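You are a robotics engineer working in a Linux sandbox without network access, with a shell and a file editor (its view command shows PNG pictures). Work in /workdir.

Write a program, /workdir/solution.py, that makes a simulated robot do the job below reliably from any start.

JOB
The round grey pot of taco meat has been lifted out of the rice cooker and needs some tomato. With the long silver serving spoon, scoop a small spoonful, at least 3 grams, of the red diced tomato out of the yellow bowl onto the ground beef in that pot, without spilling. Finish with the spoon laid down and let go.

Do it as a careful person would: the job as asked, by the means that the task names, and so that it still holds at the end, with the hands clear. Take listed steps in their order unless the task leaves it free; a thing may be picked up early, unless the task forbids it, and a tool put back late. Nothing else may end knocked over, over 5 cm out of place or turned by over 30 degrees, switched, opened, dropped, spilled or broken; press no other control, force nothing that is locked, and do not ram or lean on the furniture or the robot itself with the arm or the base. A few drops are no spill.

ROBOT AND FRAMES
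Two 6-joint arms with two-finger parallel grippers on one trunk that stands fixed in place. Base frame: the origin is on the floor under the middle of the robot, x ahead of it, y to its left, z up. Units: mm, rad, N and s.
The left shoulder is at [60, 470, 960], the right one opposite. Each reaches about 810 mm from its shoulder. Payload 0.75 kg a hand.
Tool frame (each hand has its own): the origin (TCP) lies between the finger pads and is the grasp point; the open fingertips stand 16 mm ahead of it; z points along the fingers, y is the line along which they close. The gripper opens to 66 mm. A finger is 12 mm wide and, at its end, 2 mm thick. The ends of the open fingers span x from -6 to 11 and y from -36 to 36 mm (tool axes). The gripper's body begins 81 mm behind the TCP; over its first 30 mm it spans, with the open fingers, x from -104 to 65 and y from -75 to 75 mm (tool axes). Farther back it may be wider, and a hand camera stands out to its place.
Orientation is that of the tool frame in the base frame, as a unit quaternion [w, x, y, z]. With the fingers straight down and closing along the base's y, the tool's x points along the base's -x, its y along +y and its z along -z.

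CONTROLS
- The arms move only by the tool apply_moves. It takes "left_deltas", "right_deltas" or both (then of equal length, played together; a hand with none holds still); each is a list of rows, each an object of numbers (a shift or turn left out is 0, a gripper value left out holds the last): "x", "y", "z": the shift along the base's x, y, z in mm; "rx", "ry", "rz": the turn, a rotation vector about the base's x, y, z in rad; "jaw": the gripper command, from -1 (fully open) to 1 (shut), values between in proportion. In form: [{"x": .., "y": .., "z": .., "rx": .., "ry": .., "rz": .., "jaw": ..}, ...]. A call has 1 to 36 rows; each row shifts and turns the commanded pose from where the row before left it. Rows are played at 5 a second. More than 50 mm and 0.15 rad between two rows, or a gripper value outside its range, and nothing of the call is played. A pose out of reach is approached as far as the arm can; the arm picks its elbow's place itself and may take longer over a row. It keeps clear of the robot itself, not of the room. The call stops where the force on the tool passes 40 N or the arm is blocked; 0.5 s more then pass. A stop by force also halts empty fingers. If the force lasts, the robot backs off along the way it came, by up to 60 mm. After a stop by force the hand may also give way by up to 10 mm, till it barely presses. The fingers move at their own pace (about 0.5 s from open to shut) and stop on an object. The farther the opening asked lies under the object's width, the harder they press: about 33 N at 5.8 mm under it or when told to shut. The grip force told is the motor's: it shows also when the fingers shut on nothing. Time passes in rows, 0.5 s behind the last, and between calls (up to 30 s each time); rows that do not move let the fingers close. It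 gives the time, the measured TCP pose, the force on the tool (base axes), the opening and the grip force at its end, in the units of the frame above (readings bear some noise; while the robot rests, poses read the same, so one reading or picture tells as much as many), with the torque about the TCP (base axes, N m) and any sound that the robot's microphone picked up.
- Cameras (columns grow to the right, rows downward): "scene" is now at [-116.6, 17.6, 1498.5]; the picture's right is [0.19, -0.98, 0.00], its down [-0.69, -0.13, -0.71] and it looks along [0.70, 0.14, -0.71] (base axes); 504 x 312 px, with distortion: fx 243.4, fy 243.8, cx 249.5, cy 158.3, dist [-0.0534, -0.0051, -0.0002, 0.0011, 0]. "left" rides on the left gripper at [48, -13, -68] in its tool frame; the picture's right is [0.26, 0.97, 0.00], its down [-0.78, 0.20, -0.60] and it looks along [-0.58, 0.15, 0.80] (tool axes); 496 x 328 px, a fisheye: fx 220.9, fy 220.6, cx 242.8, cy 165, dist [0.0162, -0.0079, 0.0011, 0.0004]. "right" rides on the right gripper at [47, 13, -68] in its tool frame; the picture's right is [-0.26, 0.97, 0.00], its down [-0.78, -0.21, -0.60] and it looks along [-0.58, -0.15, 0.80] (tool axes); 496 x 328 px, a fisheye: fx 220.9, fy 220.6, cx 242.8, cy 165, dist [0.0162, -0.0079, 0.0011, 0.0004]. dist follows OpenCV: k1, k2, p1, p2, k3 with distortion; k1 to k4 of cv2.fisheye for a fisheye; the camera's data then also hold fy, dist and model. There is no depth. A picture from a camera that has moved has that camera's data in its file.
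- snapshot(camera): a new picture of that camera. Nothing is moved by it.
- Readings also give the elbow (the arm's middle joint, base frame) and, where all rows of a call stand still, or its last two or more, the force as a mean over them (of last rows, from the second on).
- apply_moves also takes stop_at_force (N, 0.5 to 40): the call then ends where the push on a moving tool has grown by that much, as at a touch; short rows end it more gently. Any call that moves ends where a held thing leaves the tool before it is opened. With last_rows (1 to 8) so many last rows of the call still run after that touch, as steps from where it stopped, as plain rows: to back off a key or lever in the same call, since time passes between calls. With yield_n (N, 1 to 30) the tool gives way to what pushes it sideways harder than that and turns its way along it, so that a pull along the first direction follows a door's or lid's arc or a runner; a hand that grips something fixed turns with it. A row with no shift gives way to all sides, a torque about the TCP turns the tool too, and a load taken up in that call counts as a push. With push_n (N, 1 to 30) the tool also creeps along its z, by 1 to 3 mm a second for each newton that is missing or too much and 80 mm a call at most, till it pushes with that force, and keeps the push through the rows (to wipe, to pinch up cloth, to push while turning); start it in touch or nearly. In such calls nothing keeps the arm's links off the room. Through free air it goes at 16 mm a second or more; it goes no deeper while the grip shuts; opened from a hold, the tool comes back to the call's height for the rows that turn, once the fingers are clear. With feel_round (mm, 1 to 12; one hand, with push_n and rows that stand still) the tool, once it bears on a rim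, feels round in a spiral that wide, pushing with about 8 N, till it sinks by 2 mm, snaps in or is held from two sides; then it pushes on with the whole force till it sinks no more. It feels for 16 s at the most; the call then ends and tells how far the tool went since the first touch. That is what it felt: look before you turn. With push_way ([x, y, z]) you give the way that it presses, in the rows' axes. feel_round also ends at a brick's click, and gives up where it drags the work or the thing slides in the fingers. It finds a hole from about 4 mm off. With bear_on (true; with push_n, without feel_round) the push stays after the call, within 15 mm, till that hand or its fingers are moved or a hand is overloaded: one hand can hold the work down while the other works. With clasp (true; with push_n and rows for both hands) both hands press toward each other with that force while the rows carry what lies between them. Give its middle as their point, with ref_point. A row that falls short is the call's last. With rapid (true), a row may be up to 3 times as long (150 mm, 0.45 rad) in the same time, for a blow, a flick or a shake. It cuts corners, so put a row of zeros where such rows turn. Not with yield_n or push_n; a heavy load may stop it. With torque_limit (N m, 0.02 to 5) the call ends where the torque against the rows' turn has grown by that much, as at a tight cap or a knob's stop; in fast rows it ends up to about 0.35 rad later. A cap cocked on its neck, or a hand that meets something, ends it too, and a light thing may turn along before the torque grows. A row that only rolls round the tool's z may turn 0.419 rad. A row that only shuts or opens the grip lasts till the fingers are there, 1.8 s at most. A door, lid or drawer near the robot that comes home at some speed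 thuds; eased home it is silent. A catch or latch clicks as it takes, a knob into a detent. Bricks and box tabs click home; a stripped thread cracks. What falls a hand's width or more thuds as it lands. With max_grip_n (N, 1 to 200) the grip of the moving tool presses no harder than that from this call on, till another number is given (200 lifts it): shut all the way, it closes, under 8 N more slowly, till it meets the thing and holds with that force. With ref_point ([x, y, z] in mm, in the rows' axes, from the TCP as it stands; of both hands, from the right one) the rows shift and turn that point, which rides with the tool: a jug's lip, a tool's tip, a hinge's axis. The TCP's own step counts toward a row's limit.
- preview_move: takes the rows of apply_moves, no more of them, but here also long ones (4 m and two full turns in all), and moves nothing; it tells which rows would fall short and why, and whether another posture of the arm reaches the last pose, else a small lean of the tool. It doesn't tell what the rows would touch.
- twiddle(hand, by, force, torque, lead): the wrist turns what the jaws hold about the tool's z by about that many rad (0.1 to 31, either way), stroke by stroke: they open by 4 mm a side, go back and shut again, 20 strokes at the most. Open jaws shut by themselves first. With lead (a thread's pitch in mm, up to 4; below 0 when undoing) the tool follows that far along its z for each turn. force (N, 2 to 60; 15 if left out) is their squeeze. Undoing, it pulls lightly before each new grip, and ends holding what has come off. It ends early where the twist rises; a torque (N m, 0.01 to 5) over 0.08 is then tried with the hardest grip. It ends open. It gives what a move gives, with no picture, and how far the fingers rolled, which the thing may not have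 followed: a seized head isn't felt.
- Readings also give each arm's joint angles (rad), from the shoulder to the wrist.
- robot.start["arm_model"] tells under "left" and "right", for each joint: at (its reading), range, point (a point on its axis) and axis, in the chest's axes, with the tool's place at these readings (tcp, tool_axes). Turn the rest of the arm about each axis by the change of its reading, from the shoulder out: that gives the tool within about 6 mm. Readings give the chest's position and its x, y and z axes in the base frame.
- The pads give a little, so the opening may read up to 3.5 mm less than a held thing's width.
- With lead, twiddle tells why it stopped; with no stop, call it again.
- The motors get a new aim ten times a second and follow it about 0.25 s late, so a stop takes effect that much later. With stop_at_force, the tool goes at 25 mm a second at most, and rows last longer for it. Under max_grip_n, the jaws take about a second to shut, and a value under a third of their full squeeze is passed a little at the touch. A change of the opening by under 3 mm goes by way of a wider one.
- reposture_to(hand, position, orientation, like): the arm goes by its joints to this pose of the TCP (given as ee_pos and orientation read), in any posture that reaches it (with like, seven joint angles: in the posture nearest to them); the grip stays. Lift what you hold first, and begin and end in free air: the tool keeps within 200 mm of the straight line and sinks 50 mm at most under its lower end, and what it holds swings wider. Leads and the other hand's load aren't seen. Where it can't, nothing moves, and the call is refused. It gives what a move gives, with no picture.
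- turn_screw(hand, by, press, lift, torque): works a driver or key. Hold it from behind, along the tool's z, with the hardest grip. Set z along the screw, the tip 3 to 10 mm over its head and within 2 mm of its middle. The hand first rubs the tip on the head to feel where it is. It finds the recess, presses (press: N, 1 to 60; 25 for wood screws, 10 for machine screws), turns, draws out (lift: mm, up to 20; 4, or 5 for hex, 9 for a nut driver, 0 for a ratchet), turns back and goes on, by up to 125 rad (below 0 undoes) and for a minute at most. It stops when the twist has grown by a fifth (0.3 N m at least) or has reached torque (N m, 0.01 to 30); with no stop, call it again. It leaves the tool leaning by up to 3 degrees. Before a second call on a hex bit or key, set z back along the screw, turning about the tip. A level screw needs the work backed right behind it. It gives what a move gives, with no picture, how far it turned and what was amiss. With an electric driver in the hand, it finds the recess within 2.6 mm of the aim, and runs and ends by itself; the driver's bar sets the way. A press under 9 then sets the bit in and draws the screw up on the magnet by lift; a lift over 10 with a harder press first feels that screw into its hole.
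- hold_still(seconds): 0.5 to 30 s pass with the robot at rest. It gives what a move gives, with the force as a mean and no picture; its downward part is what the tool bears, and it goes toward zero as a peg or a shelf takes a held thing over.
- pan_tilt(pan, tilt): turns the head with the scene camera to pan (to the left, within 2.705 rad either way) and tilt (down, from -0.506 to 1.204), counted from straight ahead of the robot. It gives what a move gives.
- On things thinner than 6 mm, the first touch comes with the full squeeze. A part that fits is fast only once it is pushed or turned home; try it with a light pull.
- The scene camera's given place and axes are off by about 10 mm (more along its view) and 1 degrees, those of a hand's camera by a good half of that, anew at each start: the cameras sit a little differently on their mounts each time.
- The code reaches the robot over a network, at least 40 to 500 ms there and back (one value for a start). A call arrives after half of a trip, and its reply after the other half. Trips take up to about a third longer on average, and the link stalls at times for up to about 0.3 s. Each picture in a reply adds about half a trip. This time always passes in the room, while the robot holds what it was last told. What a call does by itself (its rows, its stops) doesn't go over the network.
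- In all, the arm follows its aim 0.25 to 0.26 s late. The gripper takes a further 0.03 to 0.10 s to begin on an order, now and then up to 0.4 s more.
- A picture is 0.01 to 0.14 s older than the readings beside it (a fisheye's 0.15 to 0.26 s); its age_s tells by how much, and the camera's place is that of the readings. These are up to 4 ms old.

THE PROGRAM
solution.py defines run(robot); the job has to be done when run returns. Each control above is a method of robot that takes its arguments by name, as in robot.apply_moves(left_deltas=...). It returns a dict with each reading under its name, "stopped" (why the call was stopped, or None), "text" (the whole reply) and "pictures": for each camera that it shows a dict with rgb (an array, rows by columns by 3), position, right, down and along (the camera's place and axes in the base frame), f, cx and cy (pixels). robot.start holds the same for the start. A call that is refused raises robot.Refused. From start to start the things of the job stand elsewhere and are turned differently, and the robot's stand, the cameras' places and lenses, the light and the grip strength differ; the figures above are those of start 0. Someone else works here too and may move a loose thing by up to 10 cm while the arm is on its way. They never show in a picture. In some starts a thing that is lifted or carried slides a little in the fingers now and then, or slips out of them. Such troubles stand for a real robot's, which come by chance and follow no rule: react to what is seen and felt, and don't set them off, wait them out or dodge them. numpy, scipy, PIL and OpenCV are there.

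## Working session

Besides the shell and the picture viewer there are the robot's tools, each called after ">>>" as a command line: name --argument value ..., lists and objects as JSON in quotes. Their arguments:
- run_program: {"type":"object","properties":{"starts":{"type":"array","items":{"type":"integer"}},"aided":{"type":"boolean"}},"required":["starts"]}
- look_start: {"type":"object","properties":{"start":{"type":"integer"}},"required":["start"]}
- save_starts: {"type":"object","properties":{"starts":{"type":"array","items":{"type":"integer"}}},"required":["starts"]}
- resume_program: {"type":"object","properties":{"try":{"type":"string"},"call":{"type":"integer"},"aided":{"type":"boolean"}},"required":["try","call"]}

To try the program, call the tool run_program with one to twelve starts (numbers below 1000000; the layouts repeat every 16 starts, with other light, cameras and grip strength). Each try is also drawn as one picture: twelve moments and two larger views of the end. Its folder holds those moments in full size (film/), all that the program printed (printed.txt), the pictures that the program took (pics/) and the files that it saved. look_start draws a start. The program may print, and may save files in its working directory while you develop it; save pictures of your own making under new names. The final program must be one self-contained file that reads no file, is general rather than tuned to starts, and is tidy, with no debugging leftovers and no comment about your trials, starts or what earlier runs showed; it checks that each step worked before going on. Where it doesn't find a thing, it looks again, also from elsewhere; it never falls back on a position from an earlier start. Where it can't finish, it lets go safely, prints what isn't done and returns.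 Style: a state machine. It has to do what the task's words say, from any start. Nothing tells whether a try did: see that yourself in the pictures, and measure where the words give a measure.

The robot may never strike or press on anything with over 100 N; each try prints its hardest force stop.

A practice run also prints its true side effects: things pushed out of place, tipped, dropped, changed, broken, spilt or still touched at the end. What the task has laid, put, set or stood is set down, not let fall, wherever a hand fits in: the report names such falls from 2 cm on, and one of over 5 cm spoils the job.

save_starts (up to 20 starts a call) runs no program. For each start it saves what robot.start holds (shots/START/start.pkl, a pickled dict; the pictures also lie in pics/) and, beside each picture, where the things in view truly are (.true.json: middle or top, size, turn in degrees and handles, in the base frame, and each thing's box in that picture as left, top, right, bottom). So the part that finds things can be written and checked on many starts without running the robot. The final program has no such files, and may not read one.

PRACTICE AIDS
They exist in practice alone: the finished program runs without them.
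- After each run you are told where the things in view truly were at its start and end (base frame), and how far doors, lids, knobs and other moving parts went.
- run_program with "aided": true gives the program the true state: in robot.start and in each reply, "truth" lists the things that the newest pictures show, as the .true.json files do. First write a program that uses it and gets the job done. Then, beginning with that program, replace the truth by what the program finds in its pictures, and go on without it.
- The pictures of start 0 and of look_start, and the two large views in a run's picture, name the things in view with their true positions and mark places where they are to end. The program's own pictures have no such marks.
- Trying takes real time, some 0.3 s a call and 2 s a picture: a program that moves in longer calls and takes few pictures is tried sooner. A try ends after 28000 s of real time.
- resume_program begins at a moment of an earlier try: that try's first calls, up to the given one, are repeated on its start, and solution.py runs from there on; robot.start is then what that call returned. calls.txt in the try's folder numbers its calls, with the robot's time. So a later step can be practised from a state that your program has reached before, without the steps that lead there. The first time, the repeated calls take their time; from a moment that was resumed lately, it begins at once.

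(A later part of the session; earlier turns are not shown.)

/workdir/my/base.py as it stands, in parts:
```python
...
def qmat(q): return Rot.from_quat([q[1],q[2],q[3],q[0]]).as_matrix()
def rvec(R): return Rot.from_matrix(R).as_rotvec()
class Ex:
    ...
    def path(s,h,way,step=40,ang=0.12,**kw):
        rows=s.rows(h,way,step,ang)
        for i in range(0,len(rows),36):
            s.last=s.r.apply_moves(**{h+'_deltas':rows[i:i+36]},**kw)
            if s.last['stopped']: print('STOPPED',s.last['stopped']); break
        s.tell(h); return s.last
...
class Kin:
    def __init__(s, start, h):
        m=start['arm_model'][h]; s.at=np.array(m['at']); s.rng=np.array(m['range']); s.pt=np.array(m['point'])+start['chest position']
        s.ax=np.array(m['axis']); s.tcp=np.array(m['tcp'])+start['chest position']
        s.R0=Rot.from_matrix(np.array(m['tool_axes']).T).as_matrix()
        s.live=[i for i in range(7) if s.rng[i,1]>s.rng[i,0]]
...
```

>>> run_program --starts '[0,1,4]' --aided true

```text
start 0: the program ran to its end; ended at 73 s after 70 calls; force stops 0; side effects: none; picture: runs/004_start0/film.png
truly, at the start (base frame, mm): serving spoon middle [440.0, -143.0, 910.0], turned 0.0 degrees; tomato bowl middle [620.0, -180.0, 926.0], turned -90.0 degrees; inner pot middle [596.0, 17.0, 962.0], turned 12.0 degrees
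truly, at the end (base frame, mm): serving spoon middle [440.0, -143.0, 910.0], turned 0.0 degrees; tomato bowl middle [620.0, -180.0, 926.0], turned -90.0 degrees; inner pot middle [596.0, 17.0, 962.0], turned 12.0 degrees; linen drawer middle [546.0, -16.0, 742.0], slid to 0.0 (shut 0.0, open 340.0); packet drawer middle [546.0, -439.0, 742.0], slid to 0.0 (shut 0.0, open 340.0); cooking spoon middle [755.0, -365.0, 915.0], turned 68.0 degrees; lid release button middle [785.0, 30.0, 1028.0], slid to -0.0 (shut 0.0, open 4.0)
truly, parts that move: linen drawer slides from 0 (shut) to 340 (open) mm: 0 at the start, 0 to 0 on the way, 0 at the end; lid release button slides from 0 (shut) to 4 (open) mm: -0 at the start, -0 to -0 on the way, -0 at the end; packet drawer slides from 0 (shut) to 340 (open) mm: 0 at the start, 0 to 0 on the way, 0 at the end; cook button slides from 0 (shut) to 2 (open) mm: -0 at the start, -0 to -0 on the way, -0 at the end; warm button slides from 0 (shut) to 2 (open) mm: -0 at the start, -0 to -0 on the way, -0 at the end; rice cooker lid turns from 0 (shut) to 91 (open) degrees: 91 at the start, 91 to 91 on the way, 91 at the end
93.  935.] err [  0.3  -2.6 -11.1] rot [-0.4  2.2  0.2] F [17.1, 5.6, 0.1] open 66.0 0.0 pics []
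   dq(mrad) [-10.1  32.7   0.  -10.3   6.7  22.3  -4.5] []
   dq(mrad) [-8.1 27.7  0.  -5.3  6.7 21.3 -4.5]
t=42.0 right cmd [ 360. -193.  935.] err [-1.5 -0.4 -8.1] rot [-0.6  2.1  0.6] F [13.7, 6.7, -2.1] open 66.0 0.1 pics []
   dq(mrad) [ -6.2  30.2   0.  -11.6   4.7  28.2  -5.4] []
   dq(mrad) [-4.2 24.2  0.  -3.6  6.7 25.2 -5.4]
t=45.0 right cmd [ 420. -283.  935.] err [-6.3 -0.6  2.3] rot [0.4 1.4 0.2] F [-12.8, -2.0, -1.5] open 66.0 0.0 pics []
   dq(mrad) [-3.3 -8.2  0.   6.   4.3 24.9  4. ] []
   dq(mrad) [-5.3 -5.2  0.   2.   4.3 27.9  4. ]
t=48.0 right cmd [ 420. -283.  935.] err [-4.9 -3.3  0.8] rot [ 0.8  1.1 -0.3] F [-14.3, -7.3, -1.6] open 66.0 0.0 pics []
   dq(mrad) [-11.2 -12.3   0.   13.4  19.9   9.2 -12.6] []
   dq(mrad) [ -9.2  -8.3   0.   10.4  13.9  11.2 -11.6]
t=51.7 right cmd [ 440. -283.  945.] err [-0.5 -1.3  3. ] rot [-0.   0.3  0.6] F [2.4, 0.8, 4.4] open 66.0 0.1 pics []
   dq(mrad) [ -3.   -1.6   0.   -9.8 -11.1  17.9  10.2] []
   dq(mrad) [-5.   0.4  0.  -8.8 -4.1 21.9  6.2]
t=55.0 right cmd [ 570. -310.  941.] err [-4.1 -3.7 -1.8] rot [0.8 1.2 0.2] F [-17.8, -2.7, -2.1] open 66.0 0.0 pics []
   dq(mrad) [-12.   -1.    0.   11.7  16.8  17.2 -14.2] []
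   dq(mrad) [-12.    1.    0.    5.7  13.8  17.2 -12.2]
t=58.1 right cmd [ 490. -300. 1076.] err [  2.3  -2.1 -18.6] rot [0.1 2.7 0.5] F [2.2, 0.8, -7.4] open 66.0 0.1 pics []
   dq(mrad) [-15.5  34.6   0.    9.2  24.1   3.7 -23.1] []
   dq(mrad) [-11.5  30.6   0.    9.2  17.1   3.7 -20.1]
t=61.6 right cmd [ 506.  -73. 1112.] err [-0.3 -2.  -3.4] rot [0.3 1.1 0.5] F [-19.4, -16.2, -13.1] open 66.0 0.0 pics []
   dq(mrad) [-10.6  -2.8   0.   14.2  23.8   1.  -12.8] []
   dq(mrad) [ -8.6   4.2   0.    0.2  22.8   6.  -10.8]
t=65.5 right cmd [ 380. -143. 1100.] err [  4.6   2.8 -13. ] rot [-1.1  0.5  0.2] F [19.1, 17.2, 9.0] open 66.0 0.0 pics []
   dq(mrad) [ -0.1  27.6   0.    4.2  -7.6 -10.7  -4.5] []
   dq(mrad) [-0.1 25.6  0.   6.2 -2.6 -5.7 -4.5]
t=68.8 right cmd [ 380. -143.  950.] err [-2.  -2.2 -7.2] rot [-0.8  0.9 -0.2] F [7.1, 11.2, 0.0] open 66.0 0.1 pics []
   dq(mrad) [-1.3 10.7  0.   6.7  7.8  1.6  0. ] []
   dq(mrad) [ 0.7 10.7  0.  13.7 -4.2 -3.4  5. ]
t=71.7 right cmd [ 380. -143.  940.] err [-1.  -3.  -6.4] rot [-0.8  0.7 -0.1] F [5.6, 9.6, 0.1] open 66.0 0.2 pics []
   dq(mrad) [-2.5  9.3  0.   6.3  6.6  1.3 -5.6] []
   dq(mrad) [-0.5  7.3  0.  10.3  1.6  1.3 -2.6]

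start 1: the program ran to its end; ended at 69 s after 70 calls; force stops 0; side effects: none; picture: runs/004_start1/film.png
truly, at the start (base frame, mm): serving spoon middle [340.0, -143.0, 910.0], turned 0.0 degrees; tomato bowl middle [520.0, -180.0, 926.0], turned -90.0 degrees; inner pot middle [501.0, 8.0, 962.0], turned -89.0 degrees; small bowl middle [570.0, 445.0, 920.0], turned -90.0 degrees; taco shell middle [602.0, 573.0, 932.0], turned 4.0 degrees; taco shell middle [602.0, 645.0, 932.0], turned 1.0 degrees; taco platter middle [602.0, 645.0, 907.0], turned -89.0 degrees; taco shell middle [602.0, 717.0, 932.0], turned -2.0 degrees; utensil drawer middle [446.0, 406.0, 742.0], slid to 0.0 (shut 0.0, open 340.0); measuring jug middle [772.0, 491.0, 973.0], turned 110.0 degrees; cook button middle [710.0, -121.0, 963.0], slid to -0.0 (shut 0.0, open 2.0); linen drawer middle [446.0, -16.0, 742.0], slid to 0.0 (shut 0.0, open 340.0); potato wedge bag middle [708.0, 221.0, 920.0]; lid release button middle [685.0, 30.0, 1028.0], slid to -0.0 (shut 0.0, open 4.0); cheese bowl middle [760.0, 640.0, 926.0], turned -90.0 degrees
truly, at the end (base frame, mm): serving spoon middle [340.0, -143.0, 910.0], turned 0.0 degrees; tomato bowl middle [520.0, -180.0, 926.0], turned -90.0 degrees; inner pot middle [501.0, 8.0, 962.0], turned -89.0 degrees; linen drawer middle [446.0, -16.0, 742.0], slid to 0.0 (shut 0.0, open 340.0); small bowl middle [570.0, 445.0, 920.0], turned -90.0 degrees; packet drawer middle [446.0, -439.0, 742.0], slid to 0.0 (shut 0.0, open 340.0); cooking spoon middle [655.0, -365.0, 915.0], turned 68.0 degrees; utensil drawer middle [446.0, 406.0, 742.0], slid to 0.0 (shut 0.0, open 340.0)
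truly, parts that move: utensil drawer slides from 0 (shut) to 340 (open) mm: 0 at the start, 0 to 0 on the way, 0 at the end; cook button slides from 0 (shut) to 2 (open) mm: -0 at the start, -0 to -0 on the way, -0 at the end; linen drawer slides from 0 (shut) to 340 (open) mm: 0 at the start, 0 to 0 on the way, 0 at the end; lid release button slides from 0 (shut) to 4 (open) mm: -0 at the start, -0 to -0 on the way, -0 at the end; packet drawer slides from 0 (shut) to 340 (open) mm: 0 at the start, 0 to 0 on the way, 0 at the end; warm button slides from 0 (shut) to 2 (open) mm: -0 at the start, -0 to -0 on the way, -0 at the end; rice cooker lid turns from 0 (shut) to 91 (open) degrees: 91 at the start, 91 to 91 on the way, 91 at the end
.1  0.7] F [12.1, 7.3, -1.0] open 66.1 0.1 pics []
   dq(mrad) [-12.4  26.6   0.  -13.5   1.3  37.   -9.5] []
   dq(mrad) [-11.4  23.6   0.  -10.5   1.3  35.   -8.5]
t=38.9 right cmd [ 260. -193.  935.] err [-0.1 -1.3 -1.8] rot [-0.5  1.9  0.6] F [10.6, 8.7, -1.5] open 66.1 0.0 pics []
   dq(mrad) [-15.2  18.6   0.  -16.3   9.3  39.6 -13.3] []
   dq(mrad) [-11.2  15.6   0.  -11.3   7.3  37.6 -11.3]
t=41.7 right cmd [ 320. -283.  935.] err [-5.1 -2.2  3.4] rot [0.1 1.1 0.5] F [-11.3, -2.1, -1.7] open 66.1 0.1 pics []
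   dq(mrad) [ -7.9 -12.7   0.    0.3  -3.1  35.6   3. ] []
   dq(mrad) [-12.9 -10.7   0.   -1.7  -3.1  38.6  -1. ]
t=44.6 right cmd [ 320. -283.  935.] err [-4.1 -4.2  4. ] rot [ 0.9  1.2 -0.1] F [-9.3, -5.2, -2.5] open 66.1 0.1 pics []
   dq(mrad) [-19.3 -16.7   0.    5.6  27.9  21.5 -28.5] []
   dq(mrad) [-16.3 -14.7   0.    4.6  18.9  25.5 -25.5]
t=48.2 right cmd [ 340. -283.  945.] err [-0.8 -2.1  5. ] rot [-0.1  0.2  0.8] F [1.0, 1.5, 5.3] open 66.1 0.1 pics []
   dq(mrad) [ -8.4  -8.1   0.  -13.9 -20.6  26.7  14.2] []
   dq(mrad) [ -9.4  -6.1   0.  -11.9 -18.6  28.7  11.2]
t=51.4 right cmd [ 470. -310.  941.] err [-4.2 -2.9  2.2] rot [0.9 1.5 0.7] F [-11.9, -2.7, 0.5] open 66.1 0.0 pics []
   dq(mrad) [-15.6  -2.    0.   -3.5  13.7  42.4 -14. ] []
   dq(mrad) [-13.6   0.    0.   -7.5   6.7  40.4 -11. ]
t=54.3 right cmd [ 390. -300. 1076.] err [ 1.8 -1.  -8.1] rot [0.4 2.1 0.2] F [1.1, 0.9, -7.8] open 66.1 0.1 pics []
   dq(mrad) [-19.   25.    0.   -3.5  28.7  13.7 -25. ] []
   dq(mrad) [-15.   23.    0.   -6.5  23.7  20.7 -20. ]
t=57.7 right cmd [ 411.  -82. 1112.] err [-1.2 -4.1 -2.6] rot [0.2 0.8 0.4] F [-10.7, -13.1, -7.5] open 66.1 0.1 pics []
   dq(mrad) [-11.2 -11.6   0.   23.   21.   -5.2 -15.4] []
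   dq(mrad) [-11.2  -8.6   0.   16.   19.   -3.2 -15.4]
t=61.4 right cmd [ 280. -143. 1100.] err [ 3.5  4.5 -8.1] rot [-0.8  0.   0.5] F [11.0, 14.0, 6.9] open 66.1 0.0 pics []
   dq(mrad) [ 2.5 25.3  0.  -6.  -7.7 -8.2 -5.7] []
   dq(mrad) [ 4.5 22.3  0.  -2.  -7.7 -6.2 -1.7]
t=64.5 right cmd [ 280. -143.  950.] err [-0.8 -1.8  6. ] rot [ 0.6 -0.   0. ] F [0.0, 0.9, 6.2] open 66.1 0.0 pics []
   dq(mrad) [ -0.6 -21.1   0.    3.5   6.    2.9  -7. ] []
   dq(mrad) [  1.4 -19.1   0.    8.5  -3.    0.9  -3. ]
t=67.2 right cmd [ 280. -143.  940.] err [-0.2 -1.1  5.3] rot [ 0.9 -0.2  0.6] F [0.3, 1.5, 6.0] open 66.1 0.1 pics []
   dq(mrad) [ -1.3 -23.5   0.   11.4  -4.  -10.1  -3.8] []
   dq(mrad) [  0.7 -22.5   0.   14.4 -11.  -10.1   0.2]

start 4: the program ran to its end; ended at 76 s after 67 calls; force stops 0; side effects: none; picture: runs/004_start4/film.png
truly, at the start (base frame, mm): serving spoon middle [440.0, -193.0, 910.0], turned 0.0 degrees; tomato bowl middle [620.0, -230.0, 926.0], turned -90.0 degrees; inner pot middle [612.0, 31.0, 962.0], turned 178.0 degrees
truly, at the end (base frame, mm): serving spoon middle [440.0, -193.0, 910.0], turned 0.0 degrees; tomato bowl middle [620.0, -230.0, 926.0], turned -90.0 degrees; inner pot middle [612.0, 31.0, 962.0], turned 178.0 degrees; linen drawer middle [546.0, -66.0, 742.0], slid to 0.0 (shut 0.0, open 340.0); packet drawer middle [546.0, -489.0, 742.0], slid to 0.0 (shut 0.0, open 340.0); cooking spoon middle [755.0, -415.0, 915.0], turned 68.0 degrees; lid release button middle [785.0, -20.0, 1028.0], slid to -0.0 (shut 0.0, open 4.0); small bowl middle [670.0, 395.0, 920.0], turned -90.0 degrees
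truly, parts that move: linen drawer slides from 0 (shut) to 340 (open) mm: 0 at the start, 0 to 0 on the way, 0 at the end; lid release button slides from 0 (shut) to 4 (open) mm: -0 at the start, -0 to -0 on the way, -0 at the end; cook button slides from 0 (shut) to 2 (open) mm: -0 at the start, -0 to -0 on the way, -0 at the end; packet drawer slides from 0 (shut) to 340 (open) mm: 0 at the start, 0 to 0 on the way, 0 at the end; warm button slides from 0 (shut) to 2 (open) mm: -0 at the start, -0 to -0 on the way, -0 at the end; rice cooker lid turns from 0 (shut) to 91 (open) degrees: 91 at the start, 91 to 91 on the way, 91 at the end
 err [-2.5 -5.4  4.8] rot [0.4 0.6 0.4] F [2.8, 0.1, 6.9] open 65.9 0.0 pics []
   dq(mrad) [-14.2  -8.9   0.   -0.9   6.2  27.9 -10. ] []
   dq(mrad) [-10.2  -8.9   0.    1.1   6.2  25.9  -8. ]
t=42.5 right cmd [ 440. -243.  935.] err [ -0.7  -1.3 -10.1] rot [-0.   2.6  0.4] F [16.8, 4.6, -0.7] open 65.9 0.1 pics []
   dq(mrad) [ -8.8  35.5   0.  -14.9   6.4  29.9  -1.3] []
   dq(mrad) [-6.8 31.5  0.  -9.9  6.4 26.9 -1.3]
t=45.5 right cmd [ 360. -243.  935.] err [-1.4  1.1 -6.3] rot [-0.2  2.2  0.7] F [13.5, 4.5, -2.0] open 65.9 0.0 pics []
   dq(mrad) [ -2.8  29.1   0.  -15.1   6.3  28.1  -4.4] []
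   dq(mrad) [-0.8 26.1  0.  -8.1  6.3 25.1 -4.4]
t=48.6 right cmd [ 420. -333.  935.] err [-2.5  1.3 -1.6] rot [0.8 1.2 0.2] F [-14.0, -0.5, -1.6] open 65.9 0.1 pics []
   dq(mrad) [-1.7  9.1  0.  -0.8 10.2 16.6 -1.9] []
   dq(mrad) [-4.7 12.1  0.  -5.8 10.2 20.6 -5.9]
t=51.9 right cmd [ 420. -333.  935.] err [-2.7 -2.4  0. ] rot [ 1.   1.1 -0.3] F [-14.1, -4.5, -3.9] open 65.9 0.0 pics []
   dq(mrad) [-15.7  -1.1   0.    1.8  25.2  15.5 -19.7] []
   dq(mrad) [-11.7  -1.1   0.   -1.2  18.2  19.5 -19.7]
t=55.8 right cmd [ 440. -333.  945.] err [-0.3 -1.6  2. ] rot [-0.1  0.   0.5] F [1.9, 1.3, 4.1] open 65.9 0.1 pics []
   dq(mrad) [-2.8 -0.8  0.  -8.2 -9.8 14.7  0.8] []
   dq(mrad) [-4.8  1.2  0.  -7.2 -2.8 16.7 -2.2]
t=59.3 right cmd [ 570. -360.  941.] err [-4.5 -1.2 -0.2] rot [1.  1.3 0.1] F [-18.0, -0.3, -2.3] open 65.9 0.0 pics []
   dq(mrad) [-9.9 -0.7  0.   3.9 16.6 24.4 -5.9] []
   dq(mrad) [-7.9  1.3  0.  -1.1 13.6 24.4 -1.9]
t=62.8 right cmd [ 490. -350. 1076.] err [  2.7   0.1 -19.6] rot [0.7 2.6 0.5] F [4.3, 0.5, -7.5] open 65.9 0.0 pics []
   dq(mrad) [-10.6  38.2   0.   10.2  24.7  -1.7 -21.6] []
   dq(mrad) [ -9.6  35.2   0.    8.2  21.7  -1.7 -14.6]
skip [ 522.  -59. 1112.]
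t=66.9 right cmd [ 380. -193. 1100.] err [-1.2 -2.5  1.9] rot [ 0.2 -0.5  0.3] F [-14.0, -12.7, -12.3] open 65.9 0.0 pics []
   dq(mrad) [ -1.4 -15.5   0.   16.4  -2.6 -10.1  -5.6] []
   dq(mrad) [  0.6 -13.5   0.   11.4  -2.6  -7.1  -3.6]
t=70.5 right cmd [ 380. -193.  950.] err [-1.5 -2.4 -5.1] rot [-0.7  1.  -0.2] F [9.3, 11.3, -1.3] open 65.9 0.1 pics []
   dq(mrad) [-2.1  8.6  0.   2.  10.   7.8 -9.1] []
   dq(mrad) [-2.1  6.6  0.  10.   1.  -0.2 -5.1]
t=73.7 right cmd [ 380. -193.  940.] err [-2.  -2.2 -3.7] rot [-0.6  0.6 -0.4] F [6.4, 10.4, -0.6] open 65.9 0.1 pics []
   dq(mrad) [ 0.5  3.2  0.   4.1 10.4  5.3 -4.9] []
   dq(mrad) [ 2.5  3.2  0.   6.1  3.4  5.3 -1.9]
```

```bash
cd /workdir; ls runs; cat runs/004_start0/printed.txt
```

```text
002_start1
003_start0
004_start0
004_start1
004_start4
t=2.1 left cmd [ 300.  330. 1150.] err [ 5.  -2.2  3.2] rot [-0.2  0.3 -0.2] F [11.5, -7.7, 7.9] open 66.0 0.0 pics []
t=3.6 right cmd [ 380. -143. 1100.] err [-2.8 -1.1  1.3] rot [-0.2  0.3  0.1] F [-14.2, -14.6, -11.2] open 66.0 0.1 pics []
   dq(mrad) [ 1.9 -6.3  0.   6.   1.4  7.4  0.5] []
   dq(mrad) [ 1.9 -2.3  0.   0.   1.4  7.4  0.5]
t=6.5 right cmd [ 420. -143. 1020.] err [-2.7 -1.3  0.4] rot [-0.3 -0.4 -0.3] F [-20.5, -16.3, -9.7] open 66.0 0.0 pics []
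   dq(mrad) [  3.9 -21.4   0.   36.1  -6.4 -17.3   5. ] []
   dq(mrad) [  2.9 -19.4   0.   34.1  -5.4 -17.3   5. ]
t=9.3 right cmd [ 370. -143.  970.] err [  0.5  -1.2 -14.8] rot [-1.4  1.  -0.5] F [18.6, 15.2, 1.9] open 66.0 0.0 pics []
   dq(mrad) [ -2.7  27.6   0.    8.8  -3.9 -10.    5.1] []
   dq(mrad) [ -0.7  25.6   0.   10.8  -3.9 -10.    5.1]
t=12.2 right cmd [ 450. -143.  960.] err [-3.3 -2.2 -2.7] rot [ 0.2  0.3 -0.4] F [-21.4, -15.0, -5.1] open 66.0 0.0 pics []
   dq(mrad) [ -2.2 -23.2   0.   53.    5.3 -28.7  -1.4] []
   dq(mrad) [ -2.2 -17.2   0.   45.    5.3 -24.7  -1.4]
t=15.1 right cmd [ 490. -143.  955.] err [ -2.4  -3.1 -22.3] rot [-0.9  2.2 -0.2] F [25.3, 18.3, 2.9] open 66.0 0.1 pics []
   dq(mrad) [ -6.1  23.4   0.   31.8   9.5 -16.1  -1.3] []
   dq(mrad) [ -6.1  22.4   0.   33.8   8.5 -17.1  -1.3]
t=17.7 right cmd [ 480. -173. 1020.] err [ -2.6   0.8 -23.7] rot [-1.   1.9 -0.1] F [-0.9, -0.6, -7.7] open 66.0 0.1 pics []
   dq(mrad) [  2.6  16.4   0.   51.2   4.6 -29.5   3.3] []
   dq(mrad) [  2.6  16.4   0.   50.2   4.6 -26.5   3.3]
t=21.0 right cmd [ 570. -180. 1036.] err [ -0.5  -0.1 -22.9] rot [-0.7  2.4  0.2] F [22.1, 13.4, 4.9] open 66.0 0.0 pics []
   dq(mrad) [-4.  27.8  0.  17.9 13.8 -3.9 -4.1] []
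   dq(mrad) [-6.  27.8  0.  17.9 13.8 -7.9 -8.1]
t=23.7 right cmd [ 600. -180.  996.] err [-4.9 -3.2 -3.8] rot [0.1 0.9 0.2] F [-21.3, -11.3, -4.9] open 66.0 0.0 pics []
   dq(mrad) [ -4.6 -17.6   0.   39.6  12.3 -10.   -9.3] []
   dq(mrad) [ -5.6 -15.6   0.   37.6  14.3 -11.   -9.3]
t=27.0 right cmd [ 560. -240. 1046.] err [  2.2   0.5 -20. ] rot [-0.3  2.  -0.3] F [24.2, 9.5, 6.2] open 66.0 0.1 pics []
   dq(mrad) [-3.4 32.1  0.   9.6  8.3 -6.4 -0.1] []
   dq(mrad) [-6.4 30.1  0.   9.6 19.3  7.6 -9.1]
t=30.7 right cmd [ 470. -273. 1040.] err [  2.9   0.5 -13. ] rot [-0.2  2.5 -0.6] F [19.7, 9.2, 4.3] open 66.0 0.1 pics []
   dq(mrad) [ -7.9  42.2   0.  -20.1  16.7  20.2   1.7] []
   dq(mrad) [ -7.9  42.2   0.  -18.1  14.7  22.2  -0.3]
t=34.0 right cmd [ 510. -243.  950.] err [-1.7 -1.3  3.1] rot [-0.3  1.   0.2] F [3.2, 1.5, 5.2] open 66.0 0.0 pics []
   dq(mrad) [ -1.2   2.9   0.  -15.5  -5.7  30.4  11.1] []
   dq(mrad) [ -3.2   2.9   0.  -13.5   0.3  27.4   6.1]
t=36.7 right cmd [ 500. -193.  935.] err [-3.2 -4.2  1.9] rot [0.2 1.2 0.5] F [-5.6, -2.9, 3.2] open 66.0 0.2 pics []
   dq(mrad) [-8.6 -1.6  0.  -0.1  4.6 30.7 -6.2] []
   dq(mrad) [-8.6 -1.6  0.  -0.1  6.6 29.7 -6.2]
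t=39.4 right cmd [ 440. -193.  935.] err [  0.3  -2.6 -11.1] rot [-0.4  2.2  0.2] F [17.1, 5.6, 0.1] open 66.0 0.0 pics []
   dq(mrad) [-10.1  32.7   0.  -10.3   6.7  22.3  -4.5] []
   dq(mrad) [-8.1 27.7  0.  -5.3  6.7 21.3 -4.5]
t=42.0 right cmd [ 360. -193.  935.] err [-1.5 -0.4 -8.1] rot [-0.6  2.1  0.6] F [13.7, 6.7, -2.1] open 66.0 0.1 pics []
   dq(mrad) [ -6.2  30.2   0.  -11.6   4.7  28.2  -5.4] []
   dq(mrad) [-4.2 24.2  0.  -3.6  6.7 25.2 -5.4]
t=45.0 right cmd [ 420. -283.  935.] err [-6.3 -0.6  2.3] rot [0.4 1.4 0.2] F [-12.8, -2.0, -1.5] open 66.0 0.0 pics []
   dq(mrad) [-3.3 -8.2  0.   6.   4.3 24.9  4. ] []
   dq(mrad) [-5.3 -5.2  0.   2.   4.3 27.9  4. ]
t=48.0 right cmd [ 420. -283.  935.] err [-4.9 -3.3  0.8] rot [ 0.8  1.1 -0.3] F [-14.3, -7.3, -1.6] open 66.0 0.0 pics []
   dq(mrad) [-11.2 -12.3   0.   13.4  19.9   9.2 -12.6] []
   dq(mrad) [ -9.2  -8.3   0.   10.4  13.9  11.2 -11.6]
t=51.7 right cmd [ 440. -283.  945.] err [-0.5 -1.3  3. ] rot [-0.   0.3  0.6] F [2.4, 0.8, 4.4] open 66.0 0.1 pics []
   dq(mrad) [ -3.   -1.6   0.   -9.8 -11.1  17.9  10.2] []
   dq(mrad) [-5.   0.4  0.  -8.8 -4.1 21.9  6.2]
t=55.0 right cmd [ 570. -310.  941.] err [-4.1 -3.7 -1.8] rot [0.8 1.2 0.2] F [-17.8, -2.7, -2.1] open 66.0 0.0 pics []
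   dq(mrad) [-12.   -1.    0.   11.7  16.8  17.2 -14.2] []
   dq(mrad) [-12.    1.    0.    5.7  13.8  17.2 -12.2]
t=58.1 right cmd [ 490. -300. 1076.] err [  2.3  -2.1 -18.6] rot [0.1 2.7 0.5] F [2.2, 0.8, -7.4] open 66.0 0.1 pics []
   dq(mrad) [-15.5  34.6   0.    9.2  24.1   3.7 -23.1] []
   dq(mrad) [-11.5  30.6   0.    9.2  17.1   3.7 -20.1]
t=61.6 right cmd [ 506.  -73. 1112.] err [-0.3 -2.  -3.4] rot [0.3 1.1 0.5] F [-19.4, -16.2, -13.1] open 66.0 0.0 pics []
   dq(mrad) [-10.6  -2.8   0.   14.2  23.8   1.  -12.8] []
   dq(mrad) [ -8.6   4.2   0.    0.2  22.8   6.  -10.8]
t=65.5 right cmd [ 380. -143. 1100.] err [  4.6   2.8 -13. ] rot [-1.1  0.5  0.2] F [19.1, 17.2, 9.0] open 66.0 0.0 pics []
   dq(mrad) [ -0.1  27.6   0.    4.2  -7.6 -10.7  -4.5] []
   dq(mrad) [-0.1 25.6  0.   6.2 -2.6 -5.7 -4.5]
t=68.8 right cmd [ 380. -143.  950.] err [-2.  -2.2 -7.2] rot [-0.8  0.9 -0.2] F [7.1, 11.2, 0.0] open 66.0 0.1 pics []
   dq(mrad) [-1.3 10.7  0.   6.7  7.8  1.6  0. ] []
   dq(mrad) [ 0.7 10.7  0.  13.7 -4.2 -3.4  5. ]
t=71.7 right cmd [ 380. -143.  940.] err [-1.  -3.  -6.4] rot [-0.8  0.7 -0.1] F [5.6, 9.6, 0.1] open 66.0 0.2 pics []
   dq(mrad) [-2.5  9.3  0.   6.3  6.6  1.3 -5.6] []
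   dq(mrad) [-0.5  7.3  0.  10.3  1.6  1.3 -2.6]
```

```bash
cd /workdir && cat > my/tools.py <<'EOF'
import sys; sys.path.insert(0,'/workdir/my')
from base import *
def sheet(ims,cols=3,name='my/v.png',scale=1,labels=None):
    ims=[cv2.resize(np.ascontiguousarray(i),None,fx=scale,fy=scale,interpolation=cv2.INTER_CUBIC if scale>1 else cv2.INTER_AREA) for i in ims]
    ims=[np.dstack([i]*3) if i.ndim==2 else i for i in ims]
    H=max(i.shape[0] for i in ims); W=max(i.shape[1] for i in ims); rows=-(-len(ims)//cols)
    out=np.zeros((rows*H,cols*W,3),np.uint8)
    for k,i in enumerate(ims):
        cv2.putText(i,str(labels[k] if labels else k),(3,14),0,0.5,(255,255,0),1)
        out[k//cols*H:k//cols*H+i.shape[0],k%cols*W:k%cols*W+i.shape[1]]=i
    cv2.imwrite('/workdir/'+name,out[...,::-1])
class Cam:
    def __init__(s,pic):
        s.rgb=pic['rgb']; s.p=np.array(pic['position'],float)
        s.R=Rot.from_matrix(np.array([pic['right'],pic['down'],pic['along']]).T).as_matrix()
        s.f=np.array([pic['f'],pic.get('fy',pic['f'])]); s.c=np.array([pic['cx'],pic['cy']]); s.k=np.array(pic['dist'],float); s.fish=pic['model']=='fisheye'
    def proj_local(s,v):
        x,y,z=v[...,0],v[...,1],v[...,2]; k=s.k
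        if s.fish:
            r=np.hypot(x,y)+1e-9; t=np.arctan2(r,z); t2=t*t; g=t*(1+t2*(k[0]+t2*(k[1]+t2*(k[2]+t2*k[3]))))/r
            u=np.stack([x*g,y*g],-1)
        else:
            z=np.maximum(z,1e-3); x=x/z;y=y/z; r2=np.minimum(x*x+y*y,3.0); g=1+r2*(k[0]+r2*(k[1]+r2*k[4]))
            u=np.stack([x*g+2*k[2]*x*y+k[3]*(r2+2*x*x),y*g+k[2]*(r2+2*y*y)+2*k[3]*x*y],-1)
        return u*s.f+s.c
    def proj(s,P): return s.proj_local((np.asarray(P,float)-s.p)@s.R)
    def rays_local(s,uv):
        u=(np.asarray(uv,float)-s.c)/s.f; k=s.k
        if s.fish:
            d=np.linalg.norm(u,axis=-1)+1e-9; t=d.copy()
            for _ in range(8): t2=t*t; t=d/(1+t2*(k[0]+t2*(k[1]+t2*(k[2]+t2*k[3]))))
            return np.concatenate([u*(np.sin(t)/d)[...,None],np.cos(t)[...,None]],-1)
        v=cv2.undistortPoints(u.reshape(-1,1,2),np.eye(3),k).reshape(u.shape)
        v=np.concatenate([v,np.ones_like(v[...,:1])],-1); return v/np.linalg.norm(v,axis=-1,keepdims=True)
    def rays(s,uv): return s.rays_local(uv)@s.R.T
    def hit(s,uv,z):
        d=s.rays(uv); return s.p+d*((z-s.p[2])/d[...,2])[...,None]
    def sample(s,P,img=None):
        m=s.proj(P).astype(np.float32); return cv2.remap(s.rgb if img is None else img,m[...,0],m[...,1],cv2.INTER_CUBIC if img is None else cv2.INTER_LINEAR)
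    def top(s,x0,x1,y0,y1,z,res=1.0,img=None):
        X,Y=np.meshgrid(np.arange(x0,x1,res),np.arange(y1,y0,-res)); return s.sample(np.dstack([X,Y,X*0+z]),img)
EOF
python3 -c "
from my.tools import *
L=pickle.load(open('runs/004_start0/log.pkl','rb'))
idx=[2,3,4,6,7,10,11,12,13,17,21,22]
sheet([L[i]['pictures']['right']['rgb'][::-1,::-1] for i in idx],labels=idx)
"
```

```text
(no output)
```

View /workdir/my/v.png

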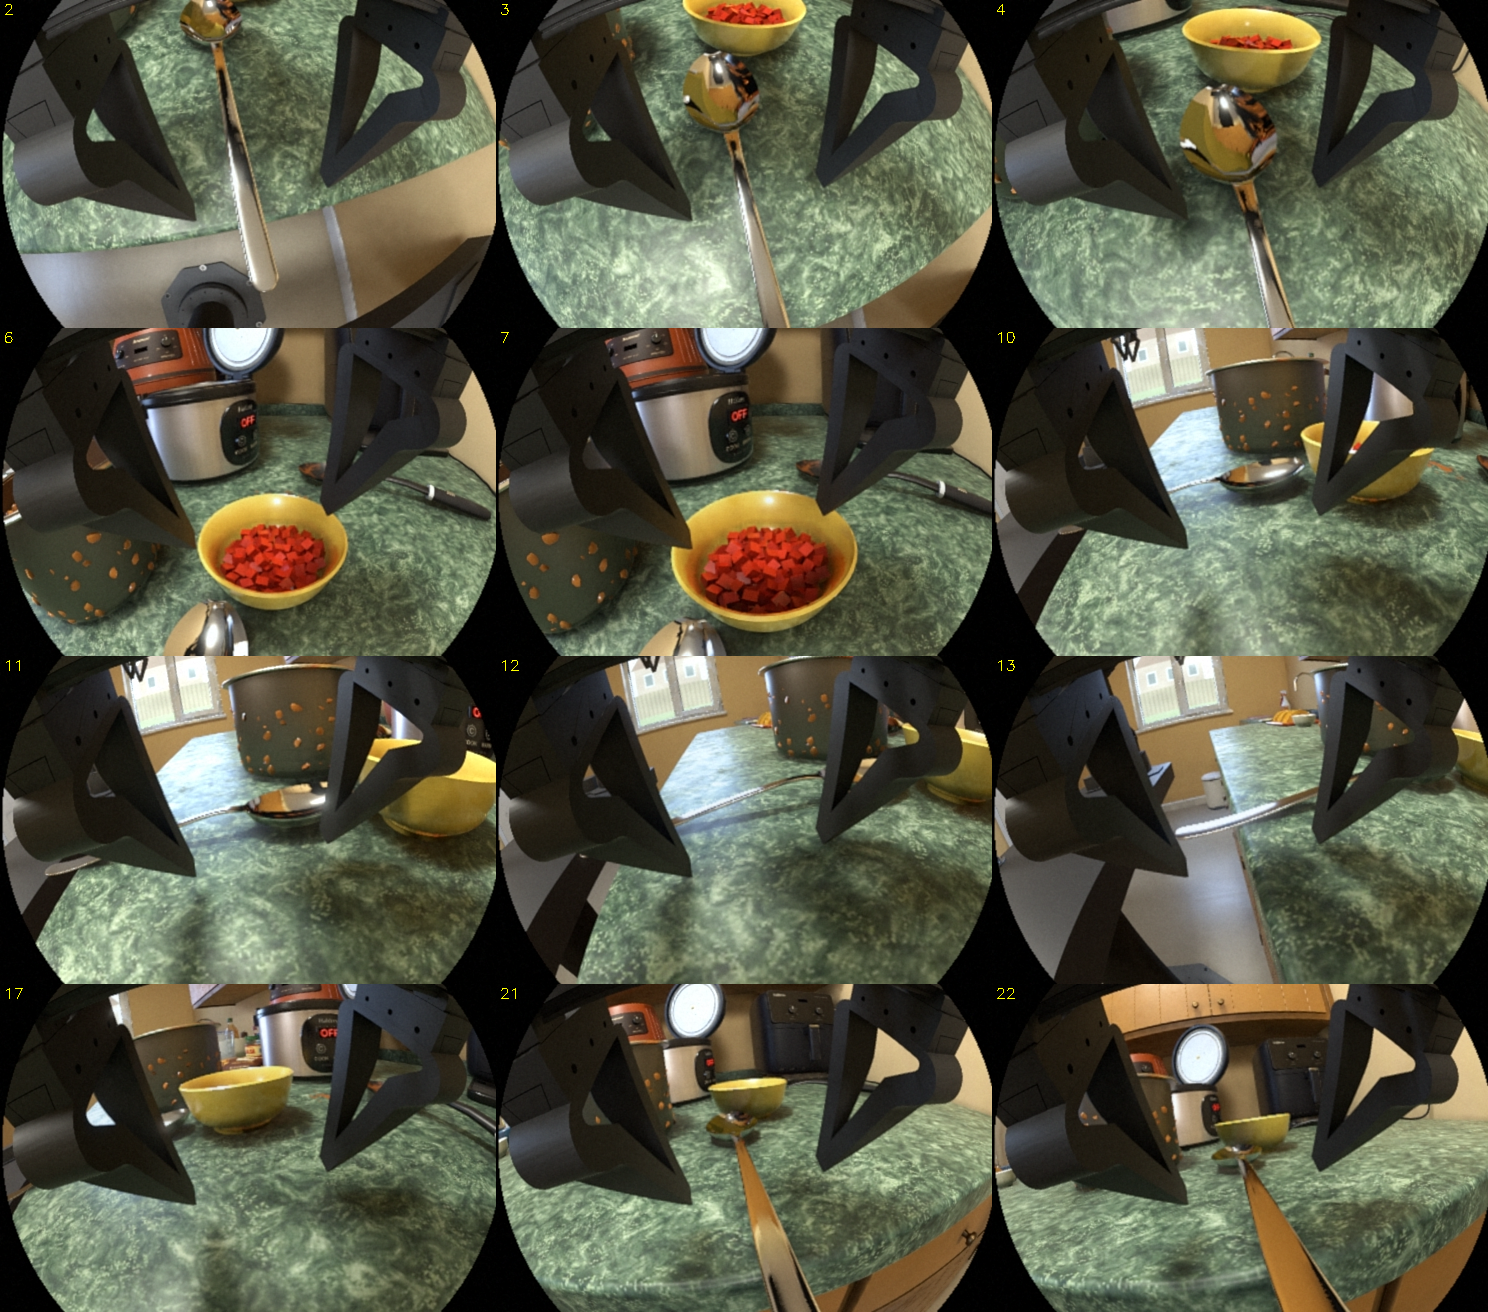

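```bash
cd /workdir && cat > my/ba.py <<'EOF'
from tools import *
from scipy.optimize import least_squares
from scipy.sparse import lil_matrix
def green(rgb):
    b=cv2.GaussianBlur(rgb.astype(np.float32),(0,0),2)
    g=(b[...,1]-np.maximum(b[...,0],b[...,2]*0.97))/(b[...,1]+10)
    return cv2.erode(((g>0.04)&(b[...,1]>35)).astype(np.uint8),np.ones((3,3)))
def feats(c):
    h=c.p[2]-900; r=min(2.6*h,450); res=max(0.7,h/220*0.8)
    x0,y1=c.p[0]-r,c.p[1]+r
    im=c.top(x0,c.p[0]+r,c.p[1]-r,y1,900,res); m=c.top(x0,c.p[0]+r,c.p[1]-r,y1,900,res,green(c.rgb)*255)
    kp,d=cv2.SIFT_create(2500,contrastThreshold=0.015).detectAndCompute(cv2.cvtColor(im,cv2.COLOR_RGB2GRAY),cv2.erode((m>250).astype(np.uint8),np.ones((7,7))))
    u=np.array([k.pt for k in kp])-0.25; P=np.c_[x0+u[:,0]*res,y1-u[:,1]*res,u[:,0]*0+900]
    return P,d,c.rays_local(c.proj(P))
def ba(cams):
    F=[feats(c) for c in cams]; M=[]; bf=cv2.BFMatcher()
    for i in range(len(cams)):
        for j in range(i):
            m=[a for a,b in bf.knnMatch(F[i][1],F[j][1],k=2) if a.distance<0.8*b.distance]
            a=np.array([x.queryIdx for x in m],int); b=np.array([x.trainIdx for x in m],int)
            if len(a)<12: continue
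            k=np.linalg.norm(F[i][0][a]-F[j][0][b],axis=1)<70; a=a[k]; b=b[k]
            if len(a)<12: continue
            H,inl=cv2.findHomography(F[i][0][a,:2],F[j][0][b,:2],cv2.RANSAC,1.5)
            if H is None or inl.sum()<12: continue
            k=np.random.permutation(np.nonzero(inl[:,0])[0])[:60]
            M.append((i,j,F[i][2][a[k]],F[j][2][b[k]]))
    I=np.concatenate([[m[0]]*len(m[2]) for m in M]); J=np.concatenate([[m[1]]*len(m[2]) for m in M]); A=np.vstack([m[2] for m in M]); B=np.vstack([m[3] for m in M])
    P0=np.array([c.p for c in cams]); R0=np.array([c.R for c in cams]); n=len(cams)
    def res(x):
        x=x.reshape(n,6); P=P0+x[:,:3]; R=Rot.from_rotvec(x[:,3:]).as_matrix()@R0
        def tr(I,J,A,B):
            d=np.einsum('nij,nj->ni',R[I],A); X=P[I]+d*((900-P[I,2])/d[:,2])[:,None]
            v=np.einsum('nji,nj->ni',R[J],X-P[J]); v/=np.linalg.norm(v,axis=1)[:,None]; return (220*(v-B)).ravel()
        return np.r_[tr(I,J,A,B),tr(J,I,B,A),(x*[.05,.05,.05,1,1,1]).ravel()]
    r=least_squares(res,np.zeros(6*n),x_scale=np.tile([1,1,1,.005,.005,.005],n),max_nfev=12)
    r=least_squares(res,r.x,x_scale=np.tile([1,1,1,.005,.005,.005],n),loss='soft_l1',f_scale=0.7,max_nfev=12)
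    x=r.x.reshape(n,6); print('rms',np.sqrt(np.mean(r.fun**2)),len(I))
    for i,c in enumerate(cams): c.p0,c.R0=c.p,c.R; c.p=c.p+x[i,:3]; c.R=Rot.from_rotvec(x[i,3:]).as_matrix()@c.R; c.n=(I==i).sum()+(J==i).sum()
if __name__=='__main__':
    for d in sys.argv[1:]:
        L=pickle.load(open(d+'/log.pkl','rb')); cams=[Cam(r['pictures']['right']) for r in L]; ba(cams)
        for i,(c,r) in enumerate(zip(cams,L)):
            T=qmat(r['state']['right_orientation']); p=np.array(r['state']['right_ee_pos']); D=c.R@c.R0.T
            print(i,c.n,'cam',c.p-c.p0,'tcp',c.p+D@(p-c.p0)-p,'rot',np.degrees(rvec(D)),'tool',np.degrees(T.T@rvec(D)))
        pickle.dump(cams,open(d+'/cams.pkl','wb'))
EOF
time python3 my/ba.py runs/004_start0 runs/004_start1 runs/004_start4
```

```text
rms 0.24142860925370851 11380
0 1076 cam [ 4.4  0.4 -2.5] tcp [ 6.5 -0.5 -0.8] rot [-1.4 -1.6  1. ] tool [ 1.4 -1.6 -0.9]
1 1216 cam [3.7 1.9 0. ] tcp [5.8 0.2 1.1] rot [-1.6 -1.4  1.1] tool [ 1.9 -1.4 -0.7]
2 1103 cam [6.  0.5 1.9] tcp [ 8.5 -1.1  2.8] rot [-1.6 -1.4  1.9] tool [ 2.2 -1.5 -1.2]
3 1249 cam [2.3 1.9 2.2] tcp [4.5 0.2 3.3] rot [-1.8 -1.3  1.5] tool [ 2.1 -1.3 -1. ]
4 1183 cam [-0.7  2.   3.8] tcp [1.3 1.2 5.3] rot [-1.8 -1.3  1.8] tool [ 1.9 -1.4 -1.7]
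5 1270 cam [0.1 3.1 1.3] tcp [2.  1.9 2.8] rot [-1.8 -1.3  1.4] tool [ 1.9 -1.3 -1.3]
6 835 cam [-7.1  1.9  0.6] tcp [-6.7  2.2  1.4] rot [-2.1 -1.1  1.6] tool [ 1.5 -0.3 -2.4]
7 673 cam [-8.4  2.2  1.4] tcp [-8.   2.6  2.1] rot [-2.2 -1.   1.7] tool [ 1.5 -0.2 -2.5]
8 1123 cam [-5.4  1.9  0.2] tcp [-6.2  1.2 -1.1] rot [-2.3 -0.5  1.6] tool [ 1.3  1.5 -2.1]
9 1238 cam [1.  2.8 3.7] tcp [ 0.2 -0.1  1.8] rot [-2.5 -0.4  1.6] tool [ 0.4  2.6 -1.4]
10 1211 cam [-1.3 -2.1  2.6] tcp [-4.8 -3.3 -0.7] rot [-2.5 -0.2  2.7] tool [-1.2  2.6 -2.4]
11 900 cam [-1.4 -4.5  2.9] tcp [-4.7 -5.6 -0.2] rot [-2.4 -0.4  2.8] tool [-1.   2.4 -2.6]
12 754 cam [ 1.6 -5.2  3.5] tcp [-2.3 -6.3  0.6] rot [-2.3 -0.5  3.2] tool [-1.1  2.4 -2.9]
13 750 cam [ 4.9 -7.   3.5] tcp [ 0.8 -7.9  0.9] rot [-2.1 -0.6  3.5] tool [-1.2  2.2 -3.2]
14 891 cam [ 3.1 -2.3  3.2] tcp [-1.2 -3.3  0.1] rot [-2.4  0.   3.3] tool [-1.7  2.4 -2.8]
15 1199 cam [4.3 1.2 6.9] tcp [ 2.  -1.2  4.6] rot [-2.5 -0.3  2.7] tool [ 0.   2.5 -2.7]
16 538 cam [ 0.3 -3.  -0.9] tcp [-4.9 -2.9 -4.1] rot [-2.2  0.   3.6] tool [-2.8  2.3 -2.2]
17 912 cam [-4.8  2.7  2.9] tcp [-8.1  2.7 -0.1] rot [-2.5  0.1  2.8] tool [-0.7  2.4 -2.7]
18 1245 cam [-1.7  2.9 -1.2] tcp [-2.7  2.6 -2.4] rot [-2.3 -0.4  1.9] tool [ 1.2  1.4 -2.3]
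19 612 cam [-6.  -5.2 -3. ] tcp [-5.9 -5.6 -3.1] rot [-1.8 -1.2  0.8] tool [ 1.5  0.5 -1.7]
20 1107 cam [ 3.9  0.5 -1.9] tcp [ 6.1 -0.4 -0.3] rot [-1.4 -1.6  1. ] tool [ 1.5 -1.6 -1. ]
21 989 cam [0.7 0.3 3.6] tcp [2.4 3.3 6.4] rot [-1.4 -2.   3. ] tool [-0.3 -2.  -3.2]
22 686 cam [-1.1  1.9  3.6] tcp [-0.   6.2  6.6] rot [-1.3 -2.   3.3] tool [-1.4 -2.1 -3.2]
rms 0.28451031657212417 6693
0 643 cam [-1.6 -2.9  3.5] tcp [-4.7 -3.5  1.5] rot [ 1.2  2.2 -2.5] tool [-1.2  2.1  2.6]
1 807 cam [-0.7 -3.2  2.1] tcp [-3.9 -3.   1. ] rot [ 1.2  1.9 -3. ] tool [-1.9  1.9  2.6]
2 286 cam [-1.  -1.3  1.4] tcp [-4.7 -1.3  0.6] rot [ 0.8  2.1 -3.5] tool [-2.   2.1  3. ]
3 831 cam [ 0.1 -2.7  0.8] tcp [-3.1 -2.7 -0.3] rot [ 1.2  1.9 -3.4] tool [-2.   1.9  3. ]
4 572 cam [ 1.  -3.2  0.1] tcp [-2.  -4.3 -1.7] rot [ 1.5  1.8 -3.7] tool [-1.6  1.9  3.7]
5 900 cam [-0.  -3.8  1.1] tcp [-3.  -4.4 -0.7] rot [ 1.6  1.8 -3.3] tool [-1.7  1.9  3.3]
6 386 cam [ 2.4 -3.6  1.1] tcp [ 1.9 -5.9 -0.3] rot [ 2.6  1.6 -3.6] tool [-1.4  0.6  4.5]
7 312 cam [ 2.8 -3.7  0.6] tcp [ 2.6 -6.4 -0.6] rot [ 2.7  1.5 -3.8] tool [-1.2  0.5  4.7]
8 596 cam [ 1.3 -0.8  0.6] tcp [ 3.  -1.4  1.8] rot [ 2.9  1.2 -3.4] tool [-1.6 -1.6  4.1]
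9 799 cam [-2.7  2.  -2.4] tcp [-1.1  4.5 -0.3] rot [ 2.7  1.1 -3.3] tool [-1.1 -2.8  3.2]
10 797 cam [0.4 3.5 1.3] tcp [5.2 4.2 5. ] rot [ 3.   1.3 -4.1] tool [ 0.9 -3.1  4.2]
11 506 cam [0.7 4.3 1. ] tcp [5.4 4.9 4.3] rot [ 2.8  1.6 -4.2] tool [ 0.7 -2.9  4.4]
12 459 cam [-0.1  5.6  1. ] tcp [4.7 6.2 4. ] rot [ 2.5  1.7 -4.4] tool [ 0.6 -2.7  4.6]
13 480 cam [-1.6  7.   1. ] tcp [2.9 7.3 3.4] rot [ 2.2  2.1 -4.3] tool [ 0.3 -2.3  4.7]
14 552 cam [-1.2  5.5  0.8] tcp [3.9 6.1 4.3] rot [ 2.9  1.2 -4.3] tool [ 1.1 -3.   4.3]
15 741 cam [-3.7  4.2 -2.9] tcp [-0.7  6.  -0.7] rot [ 2.5  1.1 -4.3] tool [-0.7 -2.5  4.3]
16 481 cam [2.1 4.1 4.3] tcp [8.3 3.3 8.3] rot [ 2.9  1.2 -4.3] tool [ 2.6 -2.9  3.6]
17 484 cam [1.7 0.3 0.6] tcp [ 6.2 -0.6  4. ] rot [ 3.3  0.7 -4.2] tool [ 0.5 -3.   4.4]
18 908 cam [-0.6 -0.4  0.6] tcp [ 0.8 -0.8  1.8] rot [ 3.1  1.  -3.2] tool [-1.8 -1.6  3.9]
19 315 cam [2.3 0.9 3.1] tcp [ 3.2 -0.6  2.7] rot [ 2.4  2.2 -2.8] tool [-1.4 -0.2  4.1]
20 676 cam [-1.3 -2.6  2.8] tcp [-4.4 -3.2  0.9] rot [ 1.2  2.1 -2.7] tool [-1.2  2.1  2.6]
21 591 cam [-0.9 -3.  -1. ] tcp [-3.  -8.  -3.7] rot [ 1.3  1.8 -4.5] tool [1.1 1.8 4.5]
22 264 cam [ 0.5 -4.9 -1.1] tcp [ -1.  -11.2  -3.8] rot [ 1.4  1.6 -4.7] tool [2.4 1.6 4.3]
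rms 0.21477955747161023 10202
0 977 cam [-1.9  2.6 -0.5] tcp [-0.5  1.2  0.8] rot [-2.4 -0.8  1.7] tool [ 2.4 -0.8 -1.7]
1 1089 cam [-2.3  3.1 -1.5] tcp [-1.2  1.3 -0.7] rot [-2.1 -0.4  2. ] tool [ 2.6 -0.4 -1.4]
2 1035 cam [-3.3  1.7 -2.4] tcp [-1.9  0.1 -1.7] rot [-1.9 -0.4  2.7] tool [ 2.8 -0.5 -1.9]
3 1179 cam [-2.   2.4 -2.5] tcp [-0.9  0.7 -1.8] rot [-2.2 -0.3  2.4] tool [ 2.7 -0.3 -1.8]
4 1155 cam [-1.1  1.7 -3.4] tcp [-0.   0.8 -2.4] rot [-2.6 -0.3  2.6] tool [ 2.6 -0.4 -2.5]
5 1171 cam [-1.1  1.7 -2.2] tcp [-0.3  0.4 -1.3] rot [-2.6 -0.2  2.2] tool [ 2.7 -0.2 -2.1]
6 744 cam [ 1.2  0.6 -2.9] tcp [ 0.9  0.6 -3.4] rot [-3.4 -0.2  2.2] tool [ 2.2  1.  -3.3]
7 595 cam [ 1.3  0.3 -3.3] tcp [ 1.   0.6 -3.8] rot [-3.5 -0.2  2.3] tool [ 2.1  1.1 -3.5]
8 1010 cam [ 0.7 -2.  -2.3] tcp [-1.3 -2.8 -4.9] rot [-3.2  0.2  2.4] tool [ 1.1  2.7 -2.8]
9 1152 cam [ 2.  -3.8  2.5] tcp [-0.5 -7.4 -0.1] rot [-3.3  0.6  2.3] tool [-0.6  3.4 -2.1]
10 1147 cam [ 1.7 -1.8 -4.1] tcp [-3.  -3.  -7.9] rot [-2.9 -0.   3.7] tool [-1.8  3.  -3.1]
11 880 cam [ 1.7 -1.  -4.6] tcp [-2.9 -2.1 -8.3] rot [-2.9 -0.3  3.8] tool [-1.6  3.  -3.4]
12 677 cam [ 1.  -1.4 -4.9] tcp [-4.1 -2.5 -8.3] rot [-2.7 -0.3  4.1] tool [-1.7  2.9 -3.6]
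13 713 cam [-0.4 -1.6 -4.4] tcp [-5.7 -2.7 -7.7] rot [-2.6 -0.4  4.4] tool [-1.8  2.8 -3.9]
14 590 cam [-0.1 -2.5 -4.1] tcp [-5.7 -3.4 -7.4] rot [-2.6  0.2  4.3] tool [-2.3  2.7 -3.5]
15 1165 cam [ 2.3 -4.2  0.1] tcp [-1.5 -7.2 -2.9] rot [-3.2  0.6  3.5] tool [-1.   3.3 -3.4]
16 507 cam [-1.5  0.6 -5.8] tcp [-7.7  1.  -8.8] rot [-2.1 -0.4  4.4] tool [-3.1  2.2 -3.1]
17 815 cam [ 1.  -2.2 -4.5] tcp [-3.5 -1.9 -8.1] rot [-2.9  0.4  3.7] tool [-1.3  3.  -3.4]
18 1232 cam [-0.7 -3.3 -1.4] tcp [-2.9 -3.6 -3.9] rot [-3.1  0.5  2.7] tool [ 1.   2.7 -3. ]
19 985 cam [-1.7  2.5 -0.4] tcp [-0.4  1.2  0.8] rot [-2.4 -0.8  1.7] tool [ 2.4 -0.8 -1.7]
20 984 cam [ 0.8  2.2 -4.1] tcp [ 2.4  4.4 -1.3] rot [-3.2 -1.5  3.1] tool [ 1.3 -1.6 -4.2]
21 602 cam [ 2.4  4.4 -3.2] tcp [3.5 7.9 0.5] rot [-3.3 -2.1  3. ] tool [ 0.3 -2.1 -4.4]
real	1m25.112s
user	2m1.579s
sys	0m8.132s
```

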